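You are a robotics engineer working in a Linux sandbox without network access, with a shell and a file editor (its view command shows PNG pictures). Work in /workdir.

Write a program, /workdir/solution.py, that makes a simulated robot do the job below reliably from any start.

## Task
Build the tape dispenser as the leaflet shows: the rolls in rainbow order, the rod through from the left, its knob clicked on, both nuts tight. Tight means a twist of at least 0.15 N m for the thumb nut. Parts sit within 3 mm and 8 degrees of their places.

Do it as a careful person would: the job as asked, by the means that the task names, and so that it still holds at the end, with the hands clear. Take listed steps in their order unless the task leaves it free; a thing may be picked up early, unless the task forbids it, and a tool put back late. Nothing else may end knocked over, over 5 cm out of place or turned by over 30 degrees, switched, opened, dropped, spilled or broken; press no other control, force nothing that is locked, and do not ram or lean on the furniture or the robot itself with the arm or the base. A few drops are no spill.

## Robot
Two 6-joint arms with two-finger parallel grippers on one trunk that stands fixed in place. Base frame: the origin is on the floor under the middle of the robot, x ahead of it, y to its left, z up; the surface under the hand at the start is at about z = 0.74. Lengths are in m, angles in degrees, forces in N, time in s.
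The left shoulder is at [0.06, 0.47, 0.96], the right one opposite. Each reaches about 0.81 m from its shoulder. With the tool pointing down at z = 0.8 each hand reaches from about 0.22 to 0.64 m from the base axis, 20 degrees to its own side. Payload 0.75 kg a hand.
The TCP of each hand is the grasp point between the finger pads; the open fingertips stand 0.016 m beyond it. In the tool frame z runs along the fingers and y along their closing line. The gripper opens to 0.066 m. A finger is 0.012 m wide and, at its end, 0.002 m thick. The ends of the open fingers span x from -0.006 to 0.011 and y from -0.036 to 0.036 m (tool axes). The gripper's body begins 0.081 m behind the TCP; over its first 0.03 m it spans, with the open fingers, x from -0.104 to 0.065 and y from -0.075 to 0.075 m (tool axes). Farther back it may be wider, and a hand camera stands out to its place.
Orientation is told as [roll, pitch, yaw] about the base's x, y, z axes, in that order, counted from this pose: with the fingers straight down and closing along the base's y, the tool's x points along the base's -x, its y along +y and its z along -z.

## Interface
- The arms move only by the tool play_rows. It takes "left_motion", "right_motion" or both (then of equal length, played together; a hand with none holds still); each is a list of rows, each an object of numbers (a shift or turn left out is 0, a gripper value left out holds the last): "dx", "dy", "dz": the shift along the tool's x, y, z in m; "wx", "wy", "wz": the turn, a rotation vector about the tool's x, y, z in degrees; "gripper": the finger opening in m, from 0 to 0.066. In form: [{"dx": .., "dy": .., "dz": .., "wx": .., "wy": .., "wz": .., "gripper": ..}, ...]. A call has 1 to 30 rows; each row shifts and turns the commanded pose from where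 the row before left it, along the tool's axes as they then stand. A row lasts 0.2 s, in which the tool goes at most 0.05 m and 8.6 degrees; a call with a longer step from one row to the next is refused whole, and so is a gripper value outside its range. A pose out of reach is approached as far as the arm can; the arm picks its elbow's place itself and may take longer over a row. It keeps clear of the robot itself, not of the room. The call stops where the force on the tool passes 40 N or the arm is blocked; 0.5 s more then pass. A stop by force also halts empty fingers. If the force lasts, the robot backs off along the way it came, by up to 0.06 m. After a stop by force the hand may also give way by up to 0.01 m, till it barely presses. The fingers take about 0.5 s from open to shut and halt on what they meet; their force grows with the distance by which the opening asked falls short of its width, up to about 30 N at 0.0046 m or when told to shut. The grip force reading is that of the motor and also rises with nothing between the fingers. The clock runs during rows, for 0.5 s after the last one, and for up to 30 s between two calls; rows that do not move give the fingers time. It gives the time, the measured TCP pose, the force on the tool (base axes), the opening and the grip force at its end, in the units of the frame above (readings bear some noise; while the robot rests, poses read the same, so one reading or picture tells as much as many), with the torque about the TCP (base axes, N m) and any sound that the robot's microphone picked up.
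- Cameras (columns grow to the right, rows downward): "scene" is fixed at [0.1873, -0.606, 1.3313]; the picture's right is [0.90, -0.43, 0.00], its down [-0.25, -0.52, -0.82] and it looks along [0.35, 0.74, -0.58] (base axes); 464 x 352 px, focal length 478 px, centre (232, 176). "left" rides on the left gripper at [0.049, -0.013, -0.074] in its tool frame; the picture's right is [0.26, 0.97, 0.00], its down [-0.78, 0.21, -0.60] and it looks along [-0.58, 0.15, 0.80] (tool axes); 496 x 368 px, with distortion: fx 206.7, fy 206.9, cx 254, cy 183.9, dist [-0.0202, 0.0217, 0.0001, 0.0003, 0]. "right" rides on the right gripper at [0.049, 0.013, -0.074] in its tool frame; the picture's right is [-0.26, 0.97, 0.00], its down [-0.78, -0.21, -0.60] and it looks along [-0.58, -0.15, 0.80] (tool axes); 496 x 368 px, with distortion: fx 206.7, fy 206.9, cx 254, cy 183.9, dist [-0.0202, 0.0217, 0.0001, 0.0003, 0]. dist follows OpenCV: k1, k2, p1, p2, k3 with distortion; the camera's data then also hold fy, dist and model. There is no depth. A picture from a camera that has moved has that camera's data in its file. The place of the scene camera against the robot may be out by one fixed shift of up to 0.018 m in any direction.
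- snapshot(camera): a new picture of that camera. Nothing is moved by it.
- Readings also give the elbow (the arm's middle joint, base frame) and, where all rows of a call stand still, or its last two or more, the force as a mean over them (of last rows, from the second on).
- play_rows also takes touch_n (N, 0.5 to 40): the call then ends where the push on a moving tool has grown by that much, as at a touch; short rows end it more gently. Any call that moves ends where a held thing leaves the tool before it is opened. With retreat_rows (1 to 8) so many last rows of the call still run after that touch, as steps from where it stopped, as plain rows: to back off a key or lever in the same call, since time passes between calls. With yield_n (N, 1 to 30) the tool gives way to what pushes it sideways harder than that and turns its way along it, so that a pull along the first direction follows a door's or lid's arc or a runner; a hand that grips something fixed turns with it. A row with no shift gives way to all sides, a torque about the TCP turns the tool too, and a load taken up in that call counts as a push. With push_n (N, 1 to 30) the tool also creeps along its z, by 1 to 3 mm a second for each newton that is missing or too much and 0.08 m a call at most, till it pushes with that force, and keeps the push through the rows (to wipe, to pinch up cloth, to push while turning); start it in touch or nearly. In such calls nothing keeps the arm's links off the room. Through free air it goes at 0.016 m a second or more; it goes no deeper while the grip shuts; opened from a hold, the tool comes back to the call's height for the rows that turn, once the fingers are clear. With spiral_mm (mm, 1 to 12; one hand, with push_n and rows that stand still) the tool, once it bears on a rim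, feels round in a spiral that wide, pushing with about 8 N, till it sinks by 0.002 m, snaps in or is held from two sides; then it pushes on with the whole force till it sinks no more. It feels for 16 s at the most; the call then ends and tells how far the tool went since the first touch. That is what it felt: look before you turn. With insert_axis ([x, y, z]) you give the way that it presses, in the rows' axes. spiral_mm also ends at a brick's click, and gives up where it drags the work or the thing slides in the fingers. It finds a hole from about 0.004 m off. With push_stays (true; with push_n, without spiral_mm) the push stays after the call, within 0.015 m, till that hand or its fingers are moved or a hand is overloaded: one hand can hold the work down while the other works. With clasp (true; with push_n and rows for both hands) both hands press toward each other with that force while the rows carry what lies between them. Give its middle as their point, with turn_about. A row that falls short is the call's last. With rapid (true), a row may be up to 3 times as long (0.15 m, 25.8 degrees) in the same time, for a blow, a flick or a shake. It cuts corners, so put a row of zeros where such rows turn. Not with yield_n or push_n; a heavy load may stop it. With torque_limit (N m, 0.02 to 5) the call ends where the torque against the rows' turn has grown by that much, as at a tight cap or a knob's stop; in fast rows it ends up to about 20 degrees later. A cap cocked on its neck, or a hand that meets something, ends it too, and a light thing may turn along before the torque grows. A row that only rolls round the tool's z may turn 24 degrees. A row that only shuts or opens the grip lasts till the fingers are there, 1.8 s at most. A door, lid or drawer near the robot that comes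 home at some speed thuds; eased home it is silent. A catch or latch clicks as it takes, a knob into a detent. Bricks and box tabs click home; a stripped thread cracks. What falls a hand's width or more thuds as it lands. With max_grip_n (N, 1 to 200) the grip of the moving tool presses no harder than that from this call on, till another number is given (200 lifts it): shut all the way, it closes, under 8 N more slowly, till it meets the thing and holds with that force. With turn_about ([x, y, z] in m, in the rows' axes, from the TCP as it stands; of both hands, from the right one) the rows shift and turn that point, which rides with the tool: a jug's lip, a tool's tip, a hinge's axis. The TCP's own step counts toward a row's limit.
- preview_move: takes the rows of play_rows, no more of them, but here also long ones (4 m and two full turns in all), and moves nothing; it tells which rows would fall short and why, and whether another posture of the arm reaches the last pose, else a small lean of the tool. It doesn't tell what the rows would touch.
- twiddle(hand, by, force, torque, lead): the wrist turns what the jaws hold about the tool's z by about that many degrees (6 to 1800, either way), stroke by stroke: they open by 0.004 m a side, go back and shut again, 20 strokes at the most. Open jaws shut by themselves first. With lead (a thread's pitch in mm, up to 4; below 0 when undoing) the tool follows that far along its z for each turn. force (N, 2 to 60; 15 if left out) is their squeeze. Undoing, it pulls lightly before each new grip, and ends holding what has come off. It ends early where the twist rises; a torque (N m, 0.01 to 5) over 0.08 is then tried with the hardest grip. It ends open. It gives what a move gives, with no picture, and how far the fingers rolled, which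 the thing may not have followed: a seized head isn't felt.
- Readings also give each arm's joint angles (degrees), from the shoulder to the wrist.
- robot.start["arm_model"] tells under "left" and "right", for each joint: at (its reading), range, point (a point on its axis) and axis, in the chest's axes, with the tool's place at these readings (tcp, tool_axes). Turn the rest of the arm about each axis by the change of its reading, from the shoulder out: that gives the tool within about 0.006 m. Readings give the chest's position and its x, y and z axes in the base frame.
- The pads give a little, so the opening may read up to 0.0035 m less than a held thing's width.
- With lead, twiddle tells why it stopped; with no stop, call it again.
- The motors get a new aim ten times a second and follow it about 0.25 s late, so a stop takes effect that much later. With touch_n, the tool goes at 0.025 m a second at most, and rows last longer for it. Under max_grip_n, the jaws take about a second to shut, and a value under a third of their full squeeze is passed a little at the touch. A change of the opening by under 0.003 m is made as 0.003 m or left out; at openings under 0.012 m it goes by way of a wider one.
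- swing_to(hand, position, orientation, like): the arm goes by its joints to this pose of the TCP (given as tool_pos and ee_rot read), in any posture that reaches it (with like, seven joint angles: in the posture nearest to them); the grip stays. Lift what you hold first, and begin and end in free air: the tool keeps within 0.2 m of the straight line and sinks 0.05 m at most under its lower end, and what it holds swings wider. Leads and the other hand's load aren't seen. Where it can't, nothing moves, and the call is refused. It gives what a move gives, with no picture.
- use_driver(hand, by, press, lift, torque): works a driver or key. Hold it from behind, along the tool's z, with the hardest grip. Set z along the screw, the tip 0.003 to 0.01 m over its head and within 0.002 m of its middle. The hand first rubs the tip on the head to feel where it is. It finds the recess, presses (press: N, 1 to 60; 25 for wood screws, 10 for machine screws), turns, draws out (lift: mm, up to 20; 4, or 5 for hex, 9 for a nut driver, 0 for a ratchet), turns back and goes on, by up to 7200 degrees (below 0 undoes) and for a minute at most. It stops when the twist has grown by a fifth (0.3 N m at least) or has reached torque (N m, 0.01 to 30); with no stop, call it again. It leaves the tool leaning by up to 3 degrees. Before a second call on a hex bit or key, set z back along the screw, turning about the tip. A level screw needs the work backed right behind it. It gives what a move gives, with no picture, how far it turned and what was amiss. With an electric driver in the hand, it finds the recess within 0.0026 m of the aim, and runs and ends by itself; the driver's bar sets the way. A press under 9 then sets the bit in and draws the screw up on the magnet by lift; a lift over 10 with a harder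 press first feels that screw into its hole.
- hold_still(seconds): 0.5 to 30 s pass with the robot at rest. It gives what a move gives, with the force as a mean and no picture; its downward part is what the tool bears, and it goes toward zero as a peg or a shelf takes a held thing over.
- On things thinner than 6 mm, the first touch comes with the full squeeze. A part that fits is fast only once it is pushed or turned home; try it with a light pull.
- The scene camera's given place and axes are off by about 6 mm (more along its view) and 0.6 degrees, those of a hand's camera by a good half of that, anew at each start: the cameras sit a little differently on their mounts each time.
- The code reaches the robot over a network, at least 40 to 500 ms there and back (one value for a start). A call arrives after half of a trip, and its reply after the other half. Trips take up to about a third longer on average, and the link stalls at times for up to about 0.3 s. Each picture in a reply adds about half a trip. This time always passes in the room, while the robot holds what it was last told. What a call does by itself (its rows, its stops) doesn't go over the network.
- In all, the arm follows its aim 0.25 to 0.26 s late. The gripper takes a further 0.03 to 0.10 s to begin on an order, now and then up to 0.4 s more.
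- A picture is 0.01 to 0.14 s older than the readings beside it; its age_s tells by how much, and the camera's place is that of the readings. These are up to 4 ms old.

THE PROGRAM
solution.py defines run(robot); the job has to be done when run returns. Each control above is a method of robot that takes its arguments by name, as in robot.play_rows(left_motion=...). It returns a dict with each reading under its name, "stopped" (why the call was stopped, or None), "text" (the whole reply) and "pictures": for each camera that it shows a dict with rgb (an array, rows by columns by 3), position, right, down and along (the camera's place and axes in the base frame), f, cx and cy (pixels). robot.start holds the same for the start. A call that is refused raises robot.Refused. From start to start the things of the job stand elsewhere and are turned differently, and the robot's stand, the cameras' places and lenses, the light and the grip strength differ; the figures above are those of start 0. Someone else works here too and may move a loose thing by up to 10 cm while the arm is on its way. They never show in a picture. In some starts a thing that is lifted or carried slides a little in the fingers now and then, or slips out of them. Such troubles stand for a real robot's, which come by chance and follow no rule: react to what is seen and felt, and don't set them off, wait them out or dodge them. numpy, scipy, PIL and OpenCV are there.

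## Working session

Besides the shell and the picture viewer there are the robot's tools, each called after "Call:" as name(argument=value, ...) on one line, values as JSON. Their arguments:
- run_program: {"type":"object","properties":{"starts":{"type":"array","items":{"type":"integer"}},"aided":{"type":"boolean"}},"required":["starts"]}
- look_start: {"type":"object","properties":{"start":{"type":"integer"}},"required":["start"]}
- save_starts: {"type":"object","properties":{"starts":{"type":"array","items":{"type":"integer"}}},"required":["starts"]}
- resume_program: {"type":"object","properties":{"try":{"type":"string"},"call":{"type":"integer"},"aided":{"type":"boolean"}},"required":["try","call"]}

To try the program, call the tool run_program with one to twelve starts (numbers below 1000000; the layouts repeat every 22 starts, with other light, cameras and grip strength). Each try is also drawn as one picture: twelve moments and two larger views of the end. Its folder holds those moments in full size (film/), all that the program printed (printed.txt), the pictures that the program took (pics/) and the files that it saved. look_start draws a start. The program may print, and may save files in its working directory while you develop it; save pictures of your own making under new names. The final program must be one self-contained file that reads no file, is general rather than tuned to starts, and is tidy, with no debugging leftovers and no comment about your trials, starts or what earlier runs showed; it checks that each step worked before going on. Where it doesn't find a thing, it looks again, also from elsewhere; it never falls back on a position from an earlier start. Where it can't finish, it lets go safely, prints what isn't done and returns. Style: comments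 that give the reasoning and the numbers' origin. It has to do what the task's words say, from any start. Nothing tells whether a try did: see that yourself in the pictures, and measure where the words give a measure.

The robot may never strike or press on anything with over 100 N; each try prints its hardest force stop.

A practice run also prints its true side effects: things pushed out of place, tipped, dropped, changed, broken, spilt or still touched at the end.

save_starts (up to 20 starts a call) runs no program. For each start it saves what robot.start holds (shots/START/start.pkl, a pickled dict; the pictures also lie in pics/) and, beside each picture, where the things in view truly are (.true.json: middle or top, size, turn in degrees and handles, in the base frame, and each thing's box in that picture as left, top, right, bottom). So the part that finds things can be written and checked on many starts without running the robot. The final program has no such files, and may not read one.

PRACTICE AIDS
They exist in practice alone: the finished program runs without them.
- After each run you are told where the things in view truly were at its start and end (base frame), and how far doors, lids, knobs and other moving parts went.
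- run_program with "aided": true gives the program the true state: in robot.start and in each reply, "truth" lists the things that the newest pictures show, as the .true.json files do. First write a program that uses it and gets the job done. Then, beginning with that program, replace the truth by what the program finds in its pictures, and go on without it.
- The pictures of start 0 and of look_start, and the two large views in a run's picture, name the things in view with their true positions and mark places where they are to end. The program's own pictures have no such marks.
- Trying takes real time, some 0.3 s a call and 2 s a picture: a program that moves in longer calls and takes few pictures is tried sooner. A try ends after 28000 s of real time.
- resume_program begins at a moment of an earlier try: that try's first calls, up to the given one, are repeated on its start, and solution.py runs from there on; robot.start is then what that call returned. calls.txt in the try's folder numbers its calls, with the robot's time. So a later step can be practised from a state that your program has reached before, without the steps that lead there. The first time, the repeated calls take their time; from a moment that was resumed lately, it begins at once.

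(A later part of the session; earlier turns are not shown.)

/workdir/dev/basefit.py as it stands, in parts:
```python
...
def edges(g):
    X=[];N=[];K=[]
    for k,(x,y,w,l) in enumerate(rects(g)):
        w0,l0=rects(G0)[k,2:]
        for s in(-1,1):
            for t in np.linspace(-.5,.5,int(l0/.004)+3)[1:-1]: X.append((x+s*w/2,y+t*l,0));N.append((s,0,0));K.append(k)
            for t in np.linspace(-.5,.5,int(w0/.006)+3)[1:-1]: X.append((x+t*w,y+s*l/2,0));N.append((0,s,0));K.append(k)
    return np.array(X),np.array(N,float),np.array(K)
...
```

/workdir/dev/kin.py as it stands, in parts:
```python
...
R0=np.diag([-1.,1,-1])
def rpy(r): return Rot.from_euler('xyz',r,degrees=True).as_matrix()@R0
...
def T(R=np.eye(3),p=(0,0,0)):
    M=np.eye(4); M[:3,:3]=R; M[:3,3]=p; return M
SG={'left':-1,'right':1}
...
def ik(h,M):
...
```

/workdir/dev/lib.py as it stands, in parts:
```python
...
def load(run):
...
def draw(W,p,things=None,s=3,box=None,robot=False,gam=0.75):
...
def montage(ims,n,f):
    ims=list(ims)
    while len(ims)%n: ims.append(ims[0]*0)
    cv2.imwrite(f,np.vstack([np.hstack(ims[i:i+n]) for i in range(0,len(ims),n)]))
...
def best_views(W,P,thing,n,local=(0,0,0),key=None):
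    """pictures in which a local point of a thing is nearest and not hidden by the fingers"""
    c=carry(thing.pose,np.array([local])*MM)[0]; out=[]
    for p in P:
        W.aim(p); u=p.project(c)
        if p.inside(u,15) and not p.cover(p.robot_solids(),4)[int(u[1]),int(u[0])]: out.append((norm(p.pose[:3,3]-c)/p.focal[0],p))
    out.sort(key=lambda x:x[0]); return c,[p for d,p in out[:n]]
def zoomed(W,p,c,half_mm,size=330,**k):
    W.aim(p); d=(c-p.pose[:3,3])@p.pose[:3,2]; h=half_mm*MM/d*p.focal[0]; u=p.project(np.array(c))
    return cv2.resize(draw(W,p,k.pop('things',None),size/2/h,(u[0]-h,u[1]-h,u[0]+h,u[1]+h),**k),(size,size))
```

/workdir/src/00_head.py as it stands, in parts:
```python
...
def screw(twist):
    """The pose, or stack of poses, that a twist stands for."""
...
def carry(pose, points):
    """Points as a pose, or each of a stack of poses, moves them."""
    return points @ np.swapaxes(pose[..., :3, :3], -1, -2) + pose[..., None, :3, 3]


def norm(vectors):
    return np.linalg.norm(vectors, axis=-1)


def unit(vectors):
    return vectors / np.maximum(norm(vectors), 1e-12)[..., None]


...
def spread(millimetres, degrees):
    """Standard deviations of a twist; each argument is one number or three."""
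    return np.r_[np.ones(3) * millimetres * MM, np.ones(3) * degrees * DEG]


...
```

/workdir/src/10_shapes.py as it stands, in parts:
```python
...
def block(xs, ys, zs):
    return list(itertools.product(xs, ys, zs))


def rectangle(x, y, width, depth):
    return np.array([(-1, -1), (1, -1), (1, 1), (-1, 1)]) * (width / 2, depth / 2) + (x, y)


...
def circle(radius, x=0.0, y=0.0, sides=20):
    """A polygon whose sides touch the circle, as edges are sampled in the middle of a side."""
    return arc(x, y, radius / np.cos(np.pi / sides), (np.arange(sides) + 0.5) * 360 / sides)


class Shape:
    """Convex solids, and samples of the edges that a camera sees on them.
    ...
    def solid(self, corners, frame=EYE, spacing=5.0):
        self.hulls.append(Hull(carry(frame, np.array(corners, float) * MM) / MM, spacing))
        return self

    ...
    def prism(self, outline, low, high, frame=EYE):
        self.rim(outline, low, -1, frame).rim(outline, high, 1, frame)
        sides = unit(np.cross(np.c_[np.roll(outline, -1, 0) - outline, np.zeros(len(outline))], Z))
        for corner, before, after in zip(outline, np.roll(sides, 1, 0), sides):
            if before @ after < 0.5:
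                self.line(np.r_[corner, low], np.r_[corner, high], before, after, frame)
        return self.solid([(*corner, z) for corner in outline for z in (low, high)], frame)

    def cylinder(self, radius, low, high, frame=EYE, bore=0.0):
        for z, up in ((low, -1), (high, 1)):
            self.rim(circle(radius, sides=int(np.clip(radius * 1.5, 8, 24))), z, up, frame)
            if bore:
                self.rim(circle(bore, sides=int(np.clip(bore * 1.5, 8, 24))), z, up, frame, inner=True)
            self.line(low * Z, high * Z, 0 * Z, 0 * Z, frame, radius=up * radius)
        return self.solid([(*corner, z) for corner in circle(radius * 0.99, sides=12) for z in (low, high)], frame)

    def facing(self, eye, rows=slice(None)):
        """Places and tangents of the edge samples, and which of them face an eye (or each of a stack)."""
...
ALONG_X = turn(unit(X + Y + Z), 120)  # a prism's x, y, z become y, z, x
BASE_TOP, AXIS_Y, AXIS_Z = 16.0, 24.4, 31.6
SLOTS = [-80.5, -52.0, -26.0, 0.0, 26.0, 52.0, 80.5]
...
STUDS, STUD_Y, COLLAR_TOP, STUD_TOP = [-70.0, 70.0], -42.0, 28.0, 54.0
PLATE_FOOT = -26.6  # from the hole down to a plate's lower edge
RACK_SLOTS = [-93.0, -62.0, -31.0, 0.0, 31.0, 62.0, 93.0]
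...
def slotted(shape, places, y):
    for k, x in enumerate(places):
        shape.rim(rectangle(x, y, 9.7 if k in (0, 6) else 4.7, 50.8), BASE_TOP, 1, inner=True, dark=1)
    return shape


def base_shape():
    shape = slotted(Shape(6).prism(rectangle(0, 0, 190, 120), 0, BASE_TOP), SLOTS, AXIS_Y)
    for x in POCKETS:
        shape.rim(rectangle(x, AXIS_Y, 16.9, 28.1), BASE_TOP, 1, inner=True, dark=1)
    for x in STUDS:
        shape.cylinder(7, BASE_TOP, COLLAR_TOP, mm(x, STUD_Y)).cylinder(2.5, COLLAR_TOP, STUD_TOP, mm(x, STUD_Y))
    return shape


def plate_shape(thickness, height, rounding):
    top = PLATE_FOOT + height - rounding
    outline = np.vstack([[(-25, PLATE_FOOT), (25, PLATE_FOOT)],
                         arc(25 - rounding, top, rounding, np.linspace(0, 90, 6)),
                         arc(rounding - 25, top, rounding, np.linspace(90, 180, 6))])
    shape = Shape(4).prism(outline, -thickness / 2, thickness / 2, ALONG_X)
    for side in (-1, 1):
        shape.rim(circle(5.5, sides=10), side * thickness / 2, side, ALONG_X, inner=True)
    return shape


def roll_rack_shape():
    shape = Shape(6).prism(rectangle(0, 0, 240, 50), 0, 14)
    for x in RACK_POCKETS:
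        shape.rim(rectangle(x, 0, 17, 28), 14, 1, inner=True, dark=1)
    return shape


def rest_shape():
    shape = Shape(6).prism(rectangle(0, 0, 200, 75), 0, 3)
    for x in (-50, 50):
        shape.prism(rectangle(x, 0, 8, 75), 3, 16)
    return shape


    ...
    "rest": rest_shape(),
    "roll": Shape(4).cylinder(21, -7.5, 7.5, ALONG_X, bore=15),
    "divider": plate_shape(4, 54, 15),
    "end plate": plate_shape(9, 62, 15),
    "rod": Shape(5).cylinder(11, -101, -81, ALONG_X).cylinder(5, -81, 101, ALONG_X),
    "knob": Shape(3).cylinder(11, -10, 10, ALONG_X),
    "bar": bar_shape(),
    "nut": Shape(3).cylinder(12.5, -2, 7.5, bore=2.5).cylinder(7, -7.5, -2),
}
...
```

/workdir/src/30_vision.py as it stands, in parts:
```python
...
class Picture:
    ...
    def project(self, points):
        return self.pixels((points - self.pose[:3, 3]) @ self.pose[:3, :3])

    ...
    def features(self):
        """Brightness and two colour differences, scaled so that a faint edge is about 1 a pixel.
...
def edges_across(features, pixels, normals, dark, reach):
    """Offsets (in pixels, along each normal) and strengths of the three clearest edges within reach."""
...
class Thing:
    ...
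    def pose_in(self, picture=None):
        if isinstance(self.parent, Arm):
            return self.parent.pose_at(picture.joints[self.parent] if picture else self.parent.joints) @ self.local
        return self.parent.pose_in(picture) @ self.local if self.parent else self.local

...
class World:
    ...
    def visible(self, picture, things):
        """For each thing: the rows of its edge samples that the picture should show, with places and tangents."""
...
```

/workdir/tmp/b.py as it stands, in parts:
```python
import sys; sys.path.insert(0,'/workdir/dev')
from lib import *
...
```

View /workdir/tmp/a.png

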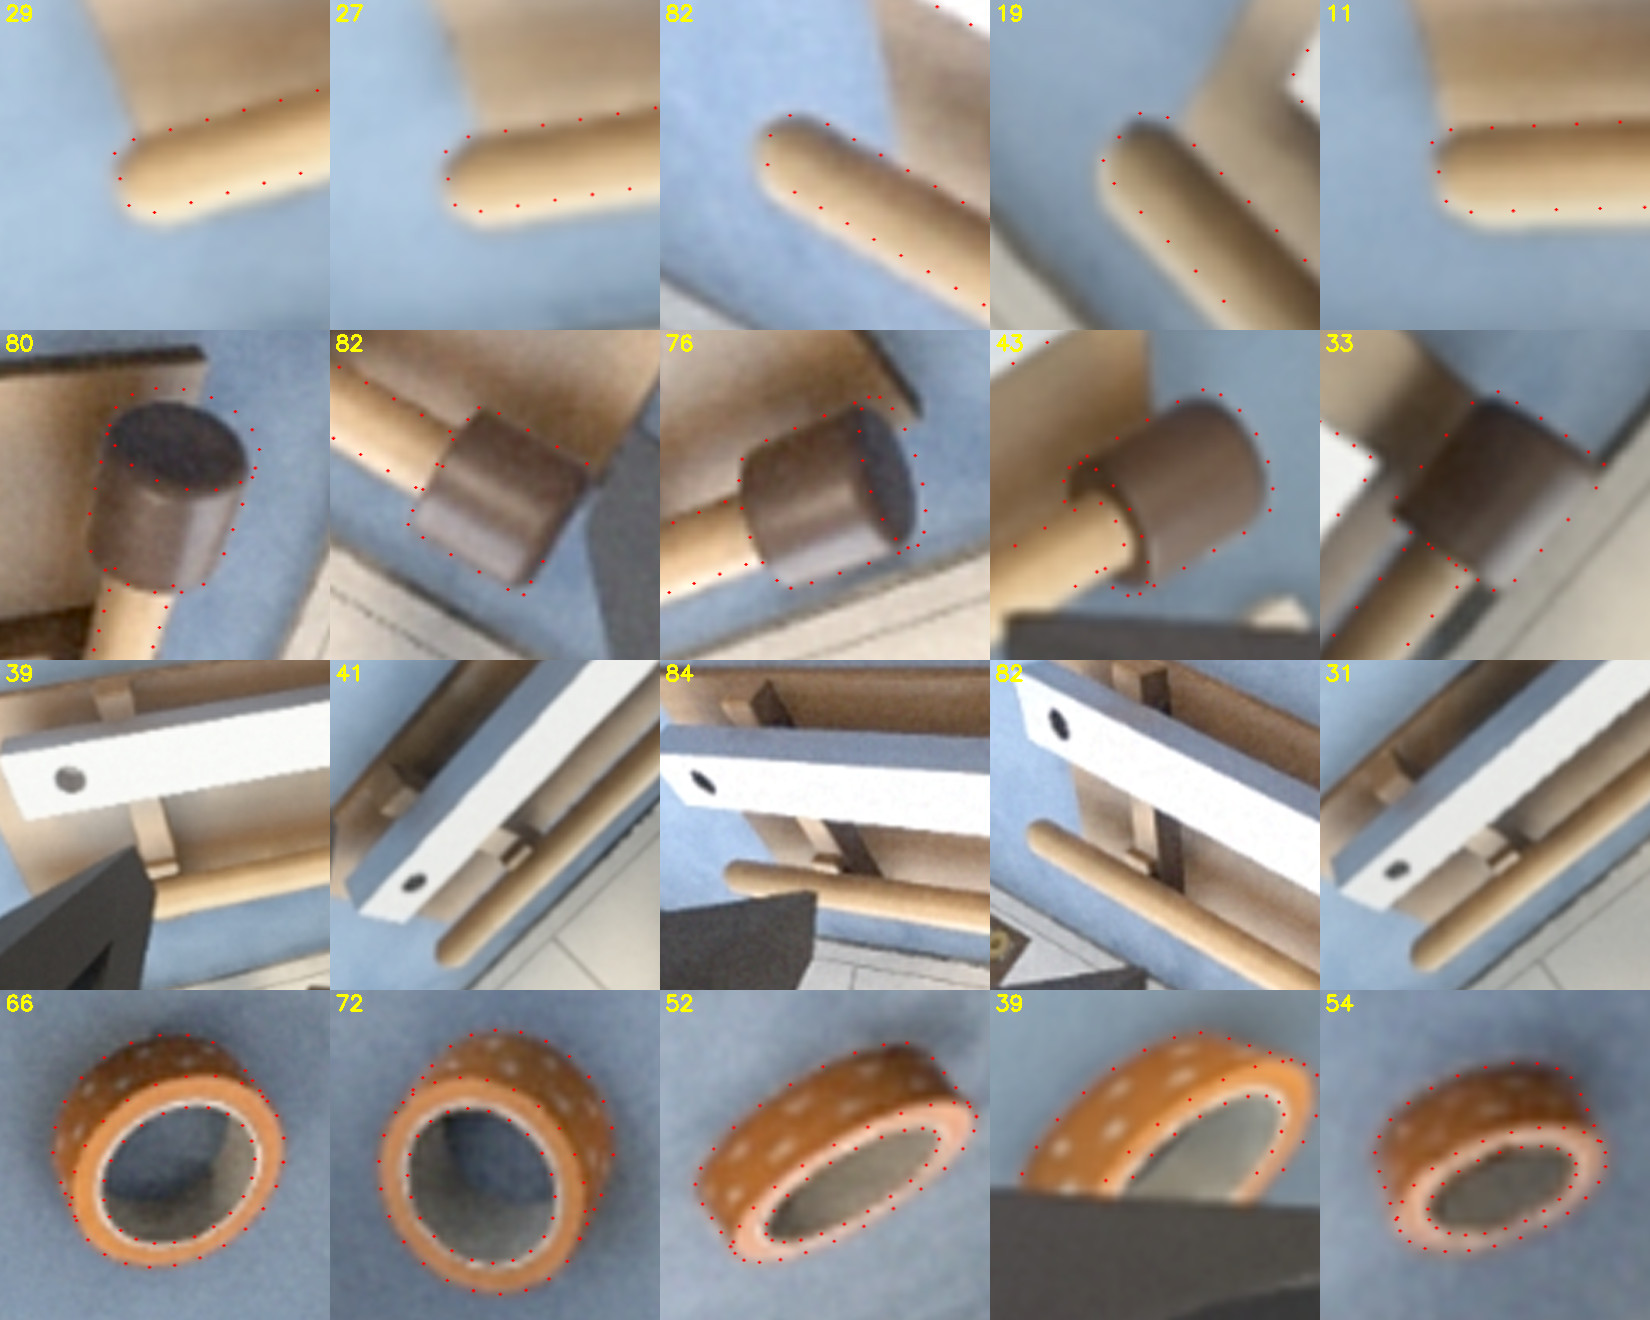

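```bash
cd /workdir && cat > dev/shapefit.py <<'E'
import sys; sys.path.insert(0,'/workdir/dev')
from lib import *
import __main__
def fit_shape(worlds,kind,build,par,doubt=spread(1,1),reach=4,select=lambda t:True,maxd=0.3):
    names=list(par); x=np.array([par[n] for n in names],float); x0=x.copy()
    things=[(W,P,t) for W,P in worlds for t in W.things if t.kind==kind and select(t)]
    n=len(x)+6*len(things)
    for it,(rc,tol) in enumerate(((reach,3),(reach,2),(3,1.2),(2,.8),(2,.6))):
        sh=build(**dict(zip(names,x))); alt=[build(**dict(zip(names,x+1e-3*e))) for e in np.eye(len(x))]
        H=np.diag(np.r_[np.ones(len(x))/4,np.tile(doubt**-2.0,len(things))]); g=np.r_[(x-x0)/4,np.zeros(n-len(x))]; R=[]
        for k,(W,P,t) in enumerate(things):
            t.shape=sh
            for p in P:
                if norm(p.pose[:3,3]-t.pose[:3,3])*207/p.focal[0]>maxd: continue
                rows,places,tang=W.visible(p,[t])[0]
                if len(rows)<4: continue
                px=p.project(places); nm=unit(p.project(places+1e-4*tang)-px)[:,::-1]*(-1,1)
                if not hasattr(p,'ft'): p.ft=p.features().astype(np.float16)
                off,st=edges_across(p.ft.astype('f4'),px,nm,sh.edges[rows,13]>0,rc)
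                w=st/(st+1.5)/(1+(off/tol)**2)**2; miss=-np.take_along_axis(off,w.argmax(1)[:,None],1)[:,0]; w=w.max(1)
                pose=t.pose_in(p); eye=(inv(pose)@p.pose)[:3,3]; J=np.zeros((len(rows),n))
                for j,a in enumerate(alt):
                    if len(a.edges)==len(sh.edges): J[:,j]=dot(p.project(carry(pose,a.facing(eye,rows)[0]))-px,nm)/1e-3
                loc=carry(inv(pose),places)
                for j in range(6): J[:,len(x)+6*k+j]=dot(p.project(carry(pose@screw(np.eye(6)[j]*1e-6),loc))-px,nm)/1e-6
                H+=(J.T*w)@J; g+=J.T@(w*miss); R+=list(miss)
        d=-np.linalg.solve(H,g); x+=d[:len(x)]
        for k,(W,P,t) in enumerate(things): t.local=t.local@screw(d[len(x)+6*k:][:6])
    R=np.abs(R); sd=np.sqrt(np.diag(inv(H)))
    print(kind,{a:'%.2f±%.2f'%(b,c) for a,b,c in zip(names,x,sd)},'in %.2f med %.2f'%((R<1).mean(),np.median(R)),'z',np.array([t.pose[2,3]*1e3-740 for _,_,t in things])[:8])
E
cat > tmp/c.py <<'E'
import sys; sys.path.insert(0,'/workdir/dev')
from shapefit import *
WW=[pickle.load(open(f'tmp/w{s}.pkl','rb')) for s in (0,11)]
def rod(r,R,h,L): return Shape(5).cylinder(R,-101,-101+h,ALONG_X).cylinder(r,-101+h,L,ALONG_X)
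fit_shape(WW,'rod',rod,dict(r=6,R=11,h=20,L=101))
def knob(R,h): return Shape(3).cylinder(R,-h/2,h/2,ALONG_X)
fit_shape(WW,'knob',knob,dict(R=11,h=20))
def nut(R,z,b,r): return Shape(3).cylinder(R,z,7.5,bore=b).cylinder(r,-7.5,z)
fit_shape(WW,'nut',nut,dict(R=12.5,z=-2,b=2.5,r=7))
def roll(R,h,b): return Shape(4).cylinder(R,-h/2,h/2,ALONG_X,bore=b)
fit_shape(WW,'roll',roll,dict(R=21,h=15,b=15.1))
def plate(t,h,ro,hole,hz,w):
    top=PLATE_FOOT+h-ro
    o=np.vstack([[(-w,PLATE_FOOT),(w,PLATE_FOOT)],arc(w-ro,top,ro,np.linspace(0,90,6)),arc(ro-w,top,ro,np.linspace(90,180,6))])
    s=Shape(4).prism(o,-t/2,t/2,ALONG_X)
    for side in(-1,1): s.rim(circle(hole,0,hz,sides=16),side*t/2,side,ALONG_X,inner=True)
    return s
for W,P in WW:
    for t in W.things:
        if t.kind in('divider','end plate'): t.local[2,3]=TABLE+AXIS_Z*MM
fit_shape(WW,'divider',plate,dict(t=4,h=54,ro=15,hole=6.3,hz=0,w=25),spread((1,1,.001),(.01,.01,1)))
fit_shape(WW,'end plate',plate,dict(t=9,h=62,ro=15,hole=6.3,hz=0,w=25),spread((1,1,.001),(.01,.01,1)))
def bar(L,w,h,sx,r,sy):
    s=Shape(5).prism(rectangle(0,0,L,w),-h/2,h/2)
    for x,side in itertools.product((-sx,sx),(-1,1)): s.rim(circle(r,x,sy,sides=12),h/2*side,side,inner=True)
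    return s
fit_shape(WW,'bar',bar,dict(L=170,w=18,h=12,sx=70,r=3.5,sy=0))
def base(sx,sy,R,r,ct,st,ay):
    s=slotted(Shape(6).prism(rectangle(0,0,190,120),0,BASE_TOP),SLOTS,ay)
    s.step=3
    for x in (-sx,sx): s.cylinder(R,BASE_TOP,ct,mm(x,sy)).cylinder(r,ct,st,mm(x,sy))
    return s
fit_shape(WW,'base',base,dict(sx=70,sy=-42,R=7.1,r=2.5,ct=28,st=54,ay=24.4),spread((1,1,.001),(.01,.01,1)))
def rest(h,x,w,L,H):
    s=Shape(6).prism(rectangle(0,0,200,75),0,h)
    for a in(-x,x): s.prism(rectangle(a,0,w,L),h,H)
    return s
fit_shape(WW,'rest',rest,dict(h=3,x=50,w=8,L=70,H=16),spread((1,1,.001),(.01,.01,1)),reach=7)
E
time python3 tmp/c.py
```

```text
rod {'r': '5.97±0.03', 'R': '10.36±0.10', 'h': '19.12±0.17', 'L': '97.51±0.38'} in 0.95 med 0.16 z [ 21.45  22.62]
knob {'R': '10.73±0.06', 'h': '19.30±0.16'} in 0.89 med 0.33 z [ 20.81  21.41]
nut {'R': '12.08±0.07', 'z': '-2.20±0.26', 'b': '2.61±0.12', 'r': '7.54±0.29'} in 0.97 med 0.19 z [ 6.93  7.45  8.10  8.19]
roll {'R': '20.74±0.02', 'h': '14.91±0.04', 'b': '16.37±0.03'} in 0.91 med 0.33 z [ 28.86  28.80  28.72  28.54  28.77  28.80  29.24   8.35]
divider {'t': '3.78±0.04', 'h': '54.29±0.04', 'ro': '15.23±0.15', 'hole': '6.99±0.05', 'hz': '1.36±0.09', 'w': '25.00±2.00'} in 0.92 med 0.26 z [ 31.60  31.60  31.60  31.60  31.60  31.60  31.60  31.60]
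end plate {'t': '8.79±0.05', 'h': '62.26±0.07', 'ro': '15.69±0.21', 'hole': '6.70±0.10', 'hz': '1.07±0.16', 'w': '25.00±2.00'} in 0.94 med 0.19 z [ 31.60  31.60  31.60  31.60]
bar {'L': '169.97±0.17', 'w': '18.03±0.06', 'h': '12.23±0.10', 'sx': '70.09±0.08', 'r': '3.51±0.05', 'sy': '0.03±0.07'} in 0.98 med 0.13 z [  5.44  22.02]
base {'sx': '70.03±0.04', 'sy': '-42.24±0.05', 'R': '6.81±0.05', 'r': '2.75±0.04', 'ct': '28.21±0.12', 'st': '53.70±0.15', 'ay': '24.01±0.07'} in 0.94 med 0.21 z [-0.00  0.00]
rest {'h': '4.18±0.12', 'x': '51.04±0.09', 'w': '3.78±0.16', 'L': '72.76±0.45', 'H': '13.92±0.23'} in 0.73 med 0.41 z [ 0.02]
real	0m22.547s
user	0m21.949s
sys	0m0.506s
```

```bash
cd /workdir && cat > tmp/b.py <<'E'
import sys; sys.path.insert(0,'/workdir/dev')
from shapefit import *
WW=[pickle.load(open(f'tmp/w{s}.pkl','rb')) for s in (0,8)]
def rest(h,x,w,L,H,y,a,b,sw,top):
    s=Shape(6).prism(rectangle(0,0,200,75),0,h); s.step=3
    for c in(-x,x):
        s.prism(rectangle(c,y,w,L),h,H).prism(rectangle(c,a,w,sw),H,top).prism(rectangle(c,b,w,sw),H,top)
    return s
fit_shape(WW,'rest',rest,dict(h=4,x=52,w=8,L=70,H=16,y=0,a=16,b=32,sw=3,top=21),spread((1,1,.001),(.01,.01,1)),reach=5)
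W,P=WW[0]
t=[t for t in W.things if t.kind=='rest'][0]
ims=[]
for loc in ((50,0,10),(-50,0,10)):
    c,ps=best_views(W,P,t,9,loc)
    ims+=[zoomed(W,p,c,50,size=500) for p in ps[::3]]
montage(ims,3,'tmp/a.png')
for W,P in WW:
    t=[t for t in W.things if t.kind=='rest'][0]; r=[t for t in W.things if t.kind=='rod'][0]
    print(tw(inv(t.pose)@r.pose))
E
python3 tmp/b.py
```

```text
rest {'h': '4.26±0.07', 'x': '52.98±0.05', 'w': '5.74±0.09', 'L': '72.48±0.27', 'H': '15.17±0.08', 'y': '0.04±0.14', 'a': '16.23±0.15', 'b': '33.08±0.18', 'sw': '2.20±0.21', 'top': '20.46±0.19'} in 0.69 med 0.50 z [ 0.02  0.03]
[  0.24  25.06  22.08   0.01   0.06   0.26]
[ 0.75 24.27 19.83  0.01  0.00 -0.16]
```

View /workdir/tmp/a.png

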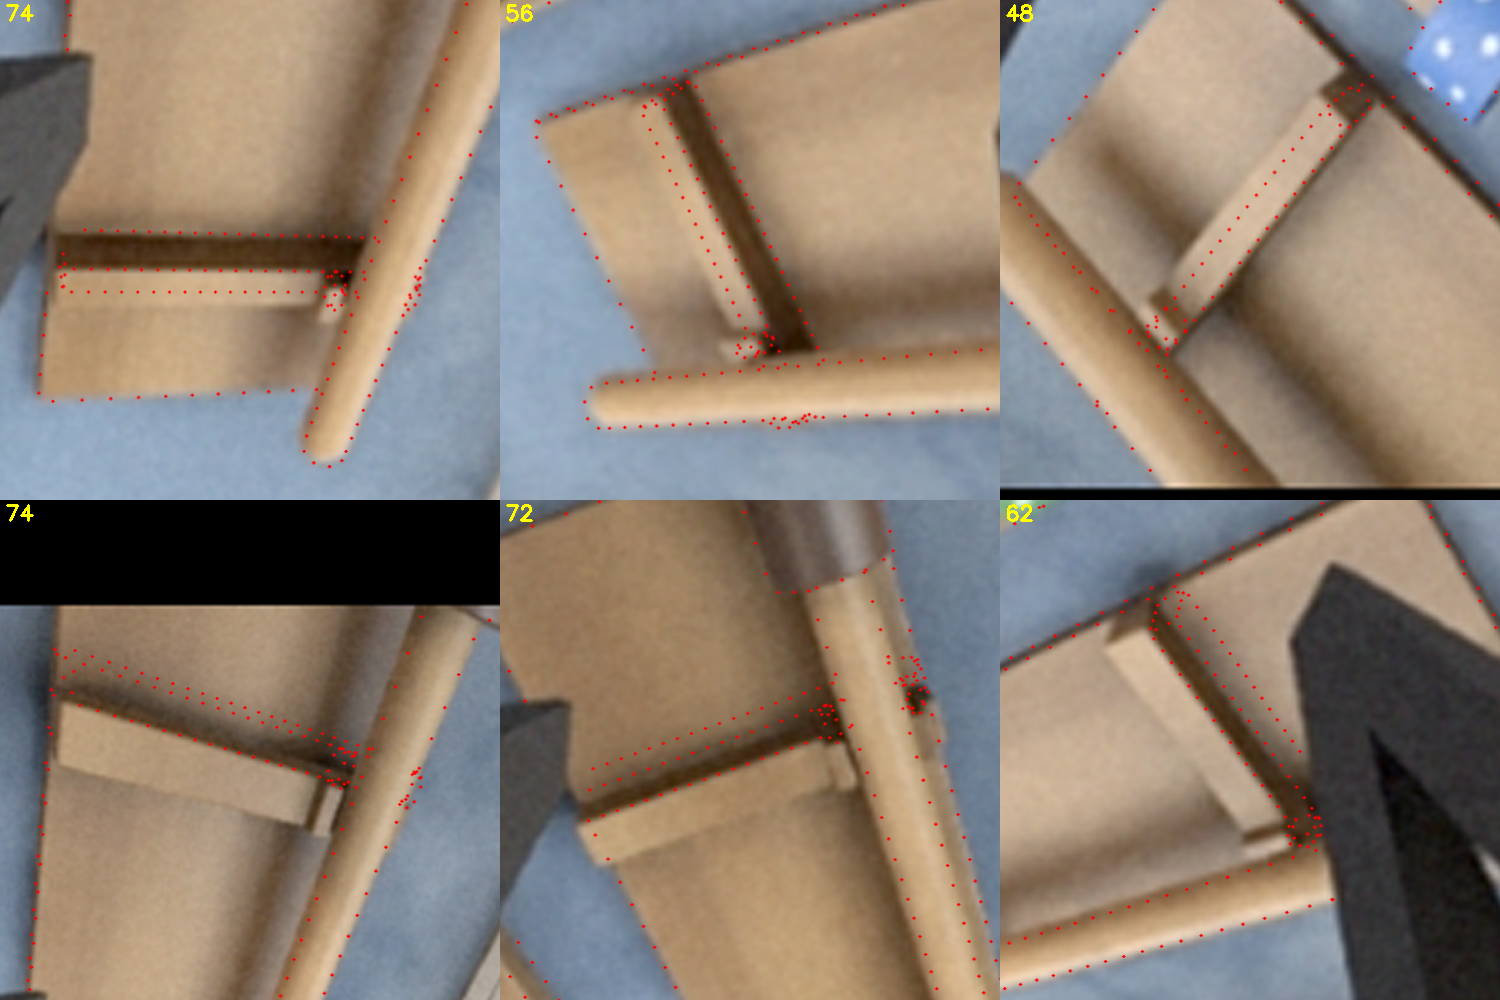

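```bash
cd /workdir && cat > tmp/b.py <<'E'
import sys; sys.path.insert(0,'/workdir/dev')
from shapefit import *
WW=[pickle.load(open(f'tmp/w{s}.pkl','rb')) for s in (0,8)]
def rest(h,x,x2,w,L,H,y,a,b,sw,top):
    s=Shape(6).prism(rectangle(0,0,200,75),0,h); s.step=3
    for c in(x2,x):
        s.prism(rectangle(c,y,w,L),h,H).prism(rectangle(c,a,w,sw),H,top).prism(rectangle(c,b,w,sw),H,top)
    return s
fit_shape(WW,'rest',rest,dict(h=4,x=55,x2=-45,w=10,L=72,H=16,y=0,a=16,b=32,sw=3,top=21),spread((1,1,.001),(.01,.01,1)),reach=4)
def rack(w,d,kw,kd,kx,H):
    s=Shape(6).prism(rectangle(0,0,240,50),0,H); s.step=3
    for x in RACK_POCKETS: s.rim(rectangle(x,0,w,d),H,1,inner=True,dark=1)
    return s.rim(rectangle(kx,0,kw,kd),H,1,inner=True,dark=1)
fit_shape(WW,'roll rack',rack,dict(w=17,d=28,kw=22,kd=17,kx=102,H=14),spread((1,1,.001),(.01,.01,1)),reach=3)
W,P=pickle.load(open('tmp/w21.pkl','rb'))
I={p.i:p for p in P}; print(list(I))
L=[p for p in P if p.arm and p.arm.name=='left']
montage([draw(W,p,s=1.33) for p in L[::4][:6]],3,'tmp/a.png')
E
python3 tmp/b.py
```

```text
rest {'h': '4.38±0.07', 'x': '55.30±0.07', 'x2': '-44.87±0.07', 'w': '9.44±0.05', 'L': '74.04±0.18', 'H': '15.03±0.06', 'y': '-0.28±0.10', 'a': '15.47±0.10', 'b': '32.98±0.16', 'sw': '2.94±0.15', 'top': '20.24±0.14'} in 0.86 med 0.27 z [ 0.02  0.03]
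roll rack {'w': '18.00±0.07', 'd': '28.34±0.11', 'kw': '21.95±0.25', 'kd': '15.46±0.41', 'kx': '102.10±0.13', 'H': '13.41±0.05'} in 0.93 med 0.25 z [-0.01 -0.02]
[0, 3, 5, 7, 9, 11, 13, 15, 17, 19, 21, 23, 25, 27, 29, 31, 33, 35, 37, 39, 41, 43, 46, 48, 50, 52, 54, 56, 58, 60, 62, 64, 66, 68, 70, 72, 74, 76, 78, 80, 82, 84]
```

View /workdir/tmp/a.png

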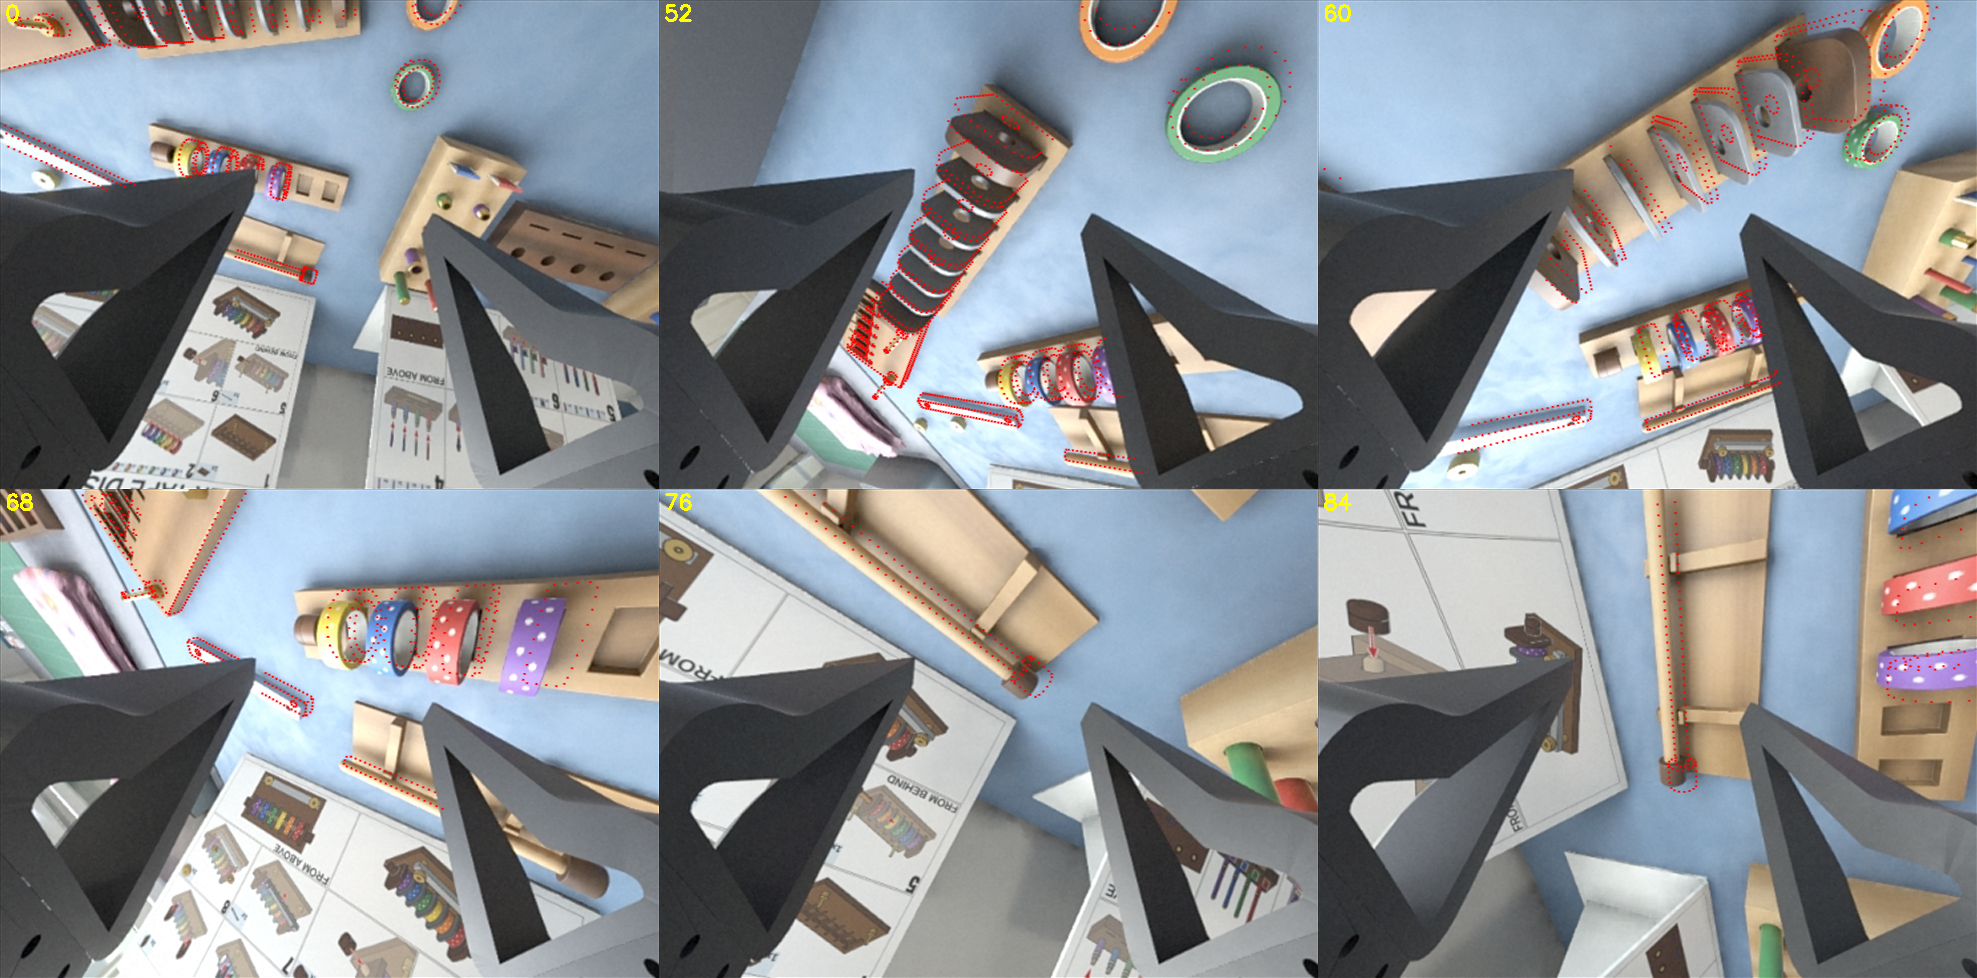

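```bash
cd /workdir && python3 - <<'E'
s=open('src/10_shapes.py').read()
s=s.replace("BASE_TOP, AXIS_Y, AXIS_Z = 16.0, 24.4, 31.6","BASE_TOP, AXIS_Y, AXIS_Z = 16.0, 24.0, 33.0")
s=s.replace("PLATE_FOOT = -26.6","PLATE_FOOT = -28.0")
s=s.replace(".cylinder(2.5, COLLAR_TOP",".cylinder(2.8, COLLAR_TOP")
s=s.replace("circle(5.5, sides=10)","circle(6.9, sides=12)")
s=s.replace("""    shape = Shape(6).prism(rectangle(0, 0, 200, 75), 0, 3)
    for x in (-50, 50):
        shape.prism(rectangle(x, 0, 8, 75), 3, 16)
""","""    shape = Shape(6).prism(rectangle(0, 0, 200, 75), 0, 4)
    for x in (-45, 55):
        shape.prism(rectangle(x, 0, 10, 75), 4, 16).solid(block((x - 5, x + 5), (14, 34.5), (16, 21)))
""")
s=s.replace("rectangle(x, 0, 17, 28), 14","rectangle(x, 0, 18, 28), 14")
s=s.replace(".cylinder(11, -101, -81, ALONG_X).cylinder(5, -81, 101, ALONG_X)",".cylinder(10.6, -100.6, -81.2, ALONG_X).cylinder(6, -81.2, 98, ALONG_X)")
s=s.replace('"knob": Shape(3).cylinder(11, -10, 10, ALONG_X)','"knob": Shape(3).cylinder(10.8, -9.7, 9.7, ALONG_X)')
s=s.replace("cylinder(12.5, -2, 7.5, bore=2.5).cylinder(7, -7.5, -2)","cylinder(12.1, -2.3, 7.5, bore=2.6).cylinder(7.5, -7.5, -2.3)")
s=s.replace("cylinder(21, -7.5, 7.5, ALONG_X, bore=15)","cylinder(20.8, -7.5, 7.5, ALONG_X, bore=16.3)")
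open('src/10_shapes.py','w').write(s)
E
(python3 tmp/a.py 0 8 > tmp/o1.txt & python3 tmp/a.py 11 > tmp/o2.txt; wait); grep -h "^\[" tmp/o1.txt tmp/o2.txt | cut -c1-60
cat > tmp/f.py <<'E'
import sys; sys.path.insert(0,'/workdir/dev')
from kin import *
import pickle
np.set_printoptions(suppress=True,linewidth=200,precision=2,floatmode='fixed',sign=' ')
for s in (0,7,10):
    L=pickle.load(open(f'runs/006_start{s}/log.pkl','rb'))
    for h in SG:
        q=np.array([ik(h,T(rpy(l['r'][h+'_ee_rot']),l['r'][h+'_tool_pos'])) for l in L]); c=np.array([ik(h,l['cmd'][h]) for l in L])
        for b in (0,1,3):
            i=np.arange(23*b+1,23*b+23); dq=q[i]-q[i-1]; ld=c[i]-q[i]
            print(s,h[0],b,' | '.join('%5.2f(%.2f) %5.2f(%.2f)'%(ld[dq[:,j]<-.08,j].mean(),ld[dq[:,j]<-.08,j].std(),ld[dq[:,j]>.08,j].mean(),ld[dq[:,j]>.08,j].std()) for j in range(6)))
E
python3 tmp/f.py 2>/dev/null
```

```text
[('base', 0.93, 9320), ('end plate', 0.89, 788), ('end plate
[('base', 0.92, 10070), ('end plate', 0.89, 457), ('end plat
[('base', 0.93, 9235), ('end plate', 0.94, 455), ('end plate
0 l 0 -0.13(0.08)  0.12(0.06) | -1.05(0.49)  0.18(0.87) | -0.19(0.45)  0.21(0.26) | -0.43(0.12) -0.29(0.09) | -0.21(0.22) -0.03(0.15) |  0.09(0.15)  0.17(0.14)
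0 l 1 -0.11(0.12)  0.13(0.04) | -1.20(0.54)  0.06(0.54) |  0.31(0.42)  0.49(0.34) | -0.47(0.09) -0.25(0.17) | -0.30(0.29) -0.22(0.30) | -0.05(0.12)  0.11(0.17)
```

```bash
cd /workdir && cat > tmp/f.py <<'E'
import sys; sys.path.insert(0,'/workdir/dev')
from kin import *
import pickle, warnings; warnings.simplefilter('ignore')
np.set_printoptions(suppress=True,linewidth=200,precision=2,floatmode='fixed',sign=' ')
for s in (0,7,10):
    L=pickle.load(open(f'runs/006_start{s}/log.pkl','rb'))[:69]; st=pickle.load(open(f'shots/{s}/start.pkl','rb'))
    print(len(L),[i for i,l in enumerate(L) if l['r']['stopped']])
    for h in SG:
        C0=T(rpy(st[h+'_ee_rot']),st[h+'_tool_pos']); G=T(R0,C0[:3,3])@np.linalg.inv(C0); print(st[h+'_ee_rot'])
        q=np.array([ik(h,T(rpy(l['r'][h+'_ee_rot']),l['r'][h+'_tool_pos'])) for l in L])
        for g in (np.eye(4),G):
          c=np.array([ik(h,g@l['cmd'][h]) for l in L])
          for b in range(len(L)//23):
            i=np.arange(23*b+1,23*b+23); dq=c[i]-c[i-1]; ld=c[i]-q[i]; d=np.array([.2,1,.6,.2,.25,.2])
            print(s,h[0],b,' | '.join('%5.2f(%.2f) %5.2f(%.2f)'%(ld[dq[:,j]<-d[j],j].mean(),ld[dq[:,j]<-d[j],j].std(),ld[dq[:,j]>d[j],j].mean(),ld[dq[:,j]>d[j],j].std()) for j in range(6)))
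E
python3 tmp/f.py 2>&1 | head -30
```

```text
55 []
[0.5, 0.4, -0.1]
0 l 0 -0.17(0.08)  0.15(0.09) | -1.22(0.37)  0.48(0.39) | -0.30(0.22)  0.37(0.25) | -0.42(0.11) -0.25(0.07) | -0.19(0.22)  0.00(0.09) | -0.03(0.13)  0.30(0.14)
0 l 1 -0.11(0.10)  0.14(0.05) | -1.86(0.48)  0.01(0.58) |  0.21(0.39)  0.65(0.25) | -0.55(0.09) -0.17(0.14) | -0.46(0.29) -0.12(0.23) | -0.07(0.11)  0.26(0.17)
0 l 0 -0.18(0.08)  0.13(0.09) | -1.30(0.37)  0.42(0.39) | -0.20(0.21)  0.45(0.23) | -0.22(0.10) -0.05(0.08) | -0.91(0.19) -0.64(0.08) | -0.03(0.13)  0.30(0.13)
0 l 1 -0.15(0.10)  0.10(0.05) | -2.03(0.49) -0.13(0.59) |  0.25(0.42)  0.67(0.25) | -0.37(0.09)  0.01(0.14) | -0.95(0.30) -0.54(0.22) | -0.02(0.11)  0.30(0.17)
[-0.6, 0.3, 0.1]
0 r 0  0.10(0.15)  0.31(0.10) | -1.49(0.18)  0.37(0.40) | -0.42(0.28)  0.24(0.16) | -0.73(0.10) -0.44(0.08) | -0.22(0.13)  0.16(0.17) |  0.32(0.27)  0.53(0.21)
0 r 1 -0.04(0.08)  0.20(0.09) | -1.63(0.45)  0.29(0.22) | -0.35(0.41)  0.60(0.35) | -0.70(0.11) -0.41(0.05) | -0.48(0.25) -0.07(0.28) |  0.02(0.17)  0.21(0.17)
0 r 0  0.06(0.14)  0.28(0.10) | -1.55(0.19)  0.33(0.41) | -0.19(0.28)  0.42(0.16) | -0.38(0.10) -0.08(0.08) | -0.96(0.13) -0.57(0.17) |  0.22(0.25)  0.45(0.21)
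0 r 1 -0.10(0.08)  0.16(0.08) | -1.85(0.45)  0.12(0.22) | -0.10(0.38)  0.77(0.34) | -0.38(0.11) -0.08(0.05) | -1.10(0.25) -0.67(0.28) |  0.03(0.17)  0.21(0.17)
55 []
[0.5, 0.3, 0.0]
7 l 0 -0.15(0.09)  0.23(0.07) | -1.57(0.21)  0.35(0.30) | -0.13(0.10)  0.53(0.12) | -0.49(0.10) -0.25(0.08) | -0.27(0.22) -0.03(0.13) |  0.02(0.19)  0.35(0.14)
7 l 1 -0.10(0.10)  0.19(0.09) | -1.78(0.58)  0.08(0.68) |  0.09(0.49)  0.79(0.39) | -0.56(0.13) -0.23(0.13) | -0.48(0.30) -0.08(0.33) | -0.01(0.13)  0.24(0.16)
7 l 0 -0.16(0.09)  0.22(0.07) | -1.62(0.21)  0.32(0.31) | -0.09(0.10)  0.55(0.12) | -0.23(0.10)  0.02(0.08) | -0.81(0.23) -0.56(0.14) | -0.10(0.19)  0.23(0.14)
7 l 1 -0.11(0.09)  0.18(0.09) | -1.90(0.59) -0.01(0.69) |  0.04(0.50)  0.74(0.37) | -0.33(0.13)  0.01(0.13) | -0.86(0.31) -0.47(0.36) | -0.05(0.13)  0.21(0.16)
[-0.6, 0.4, 0.1]
7 r 0 -0.12(0.10)  0.20(0.04) | -1.35(0.19)  0.50(0.39) | -0.36(0.18)  0.32(0.17) | -0.53(0.15) -0.33(0.12) | -0.13(0.18)  0.05(0.11) |  0.12(0.19)  0.22(0.15)
7 r 1 -0.02(0.06)  0.20(0.05) | -1.69(0.42)  0.37(0.29) |  0.01(0.50)  0.55(0.38) | -0.38(0.12) -0.25(0.10) | -0.32(0.24) -0.10(0.33) |  0.08(0.07)  0.31(0.11)
7 r 0 -0.18(0.10)  0.15(0.04) | -1.52(0.20)  0.36(0.40) | -0.02(0.18)  0.61(0.18) | -0.24(0.15) -0.04(0.13) | -0.97(0.19) -0.79(0.12) |  0.03(0.18)  0.15(0.15)
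7 r 1 -0.09(0.06)  0.14(0.05) | -2.06(0.44)  0.05(0.30) |  0.49(0.48)  0.94(0.40) | -0.12(0.12)  0.02(0.10) | -1.01(0.26) -0.85(0.33) |  0.09(0.07)  0.32(0.12)
55 []
[0.3, 0.5, -0.1]
10 l 0 -0.13(0.07)  0.18(0.02) | -1.24(0.21)  0.57(0.28) | -0.32(0.26)  0.40(0.25) | -0.02(0.09)  0.29(0.11) | -0.16(0.14)  0.08(0.13) | -0.11(0.22)  0.19(0.09)
10 l 1 -0.12(0.05)  0.16(0.09) | -1.57(0.43)  0.24(0.49) | -0.00(0.26)  0.39(0.20) | -0.00(0.08)  0.25(0.09) | -0.35(0.23) -0.02(0.23) | -0.12(0.10)  0.22(0.21)
10 l 0 -0.12(0.07)  0.19(0.02) | -1.44(0.21)  0.40(0.28) | -0.05(0.26)  0.66(0.26) | -0.07(0.09)  0.25(0.11) | -0.84(0.14) -0.59(0.14) |  0.02(0.22)  0.32(0.09)
10 l 1 -0.13(0.05)  0.15(0.09) | -1.95(0.43) -0.10(0.50) |  0.40(0.29)  0.77(0.21) | -0.05(0.08)  0.20(0.09) | -0.97(0.24) -0.57(0.21) | -0.03(0.10)  0.31(0.21)
[-0.5, 0.4, 0.0]
10 r 0 -0.10(0.05)  0.21(0.09) | -1.34(0.21)  0.49(0.38) | -0.36(0.16)  0.42(0.09) | -0.58(0.18) -0.27(0.13) | -0.27(0.07)  0.09(0.10) |  0.17(0.11)  0.51(0.12)
```

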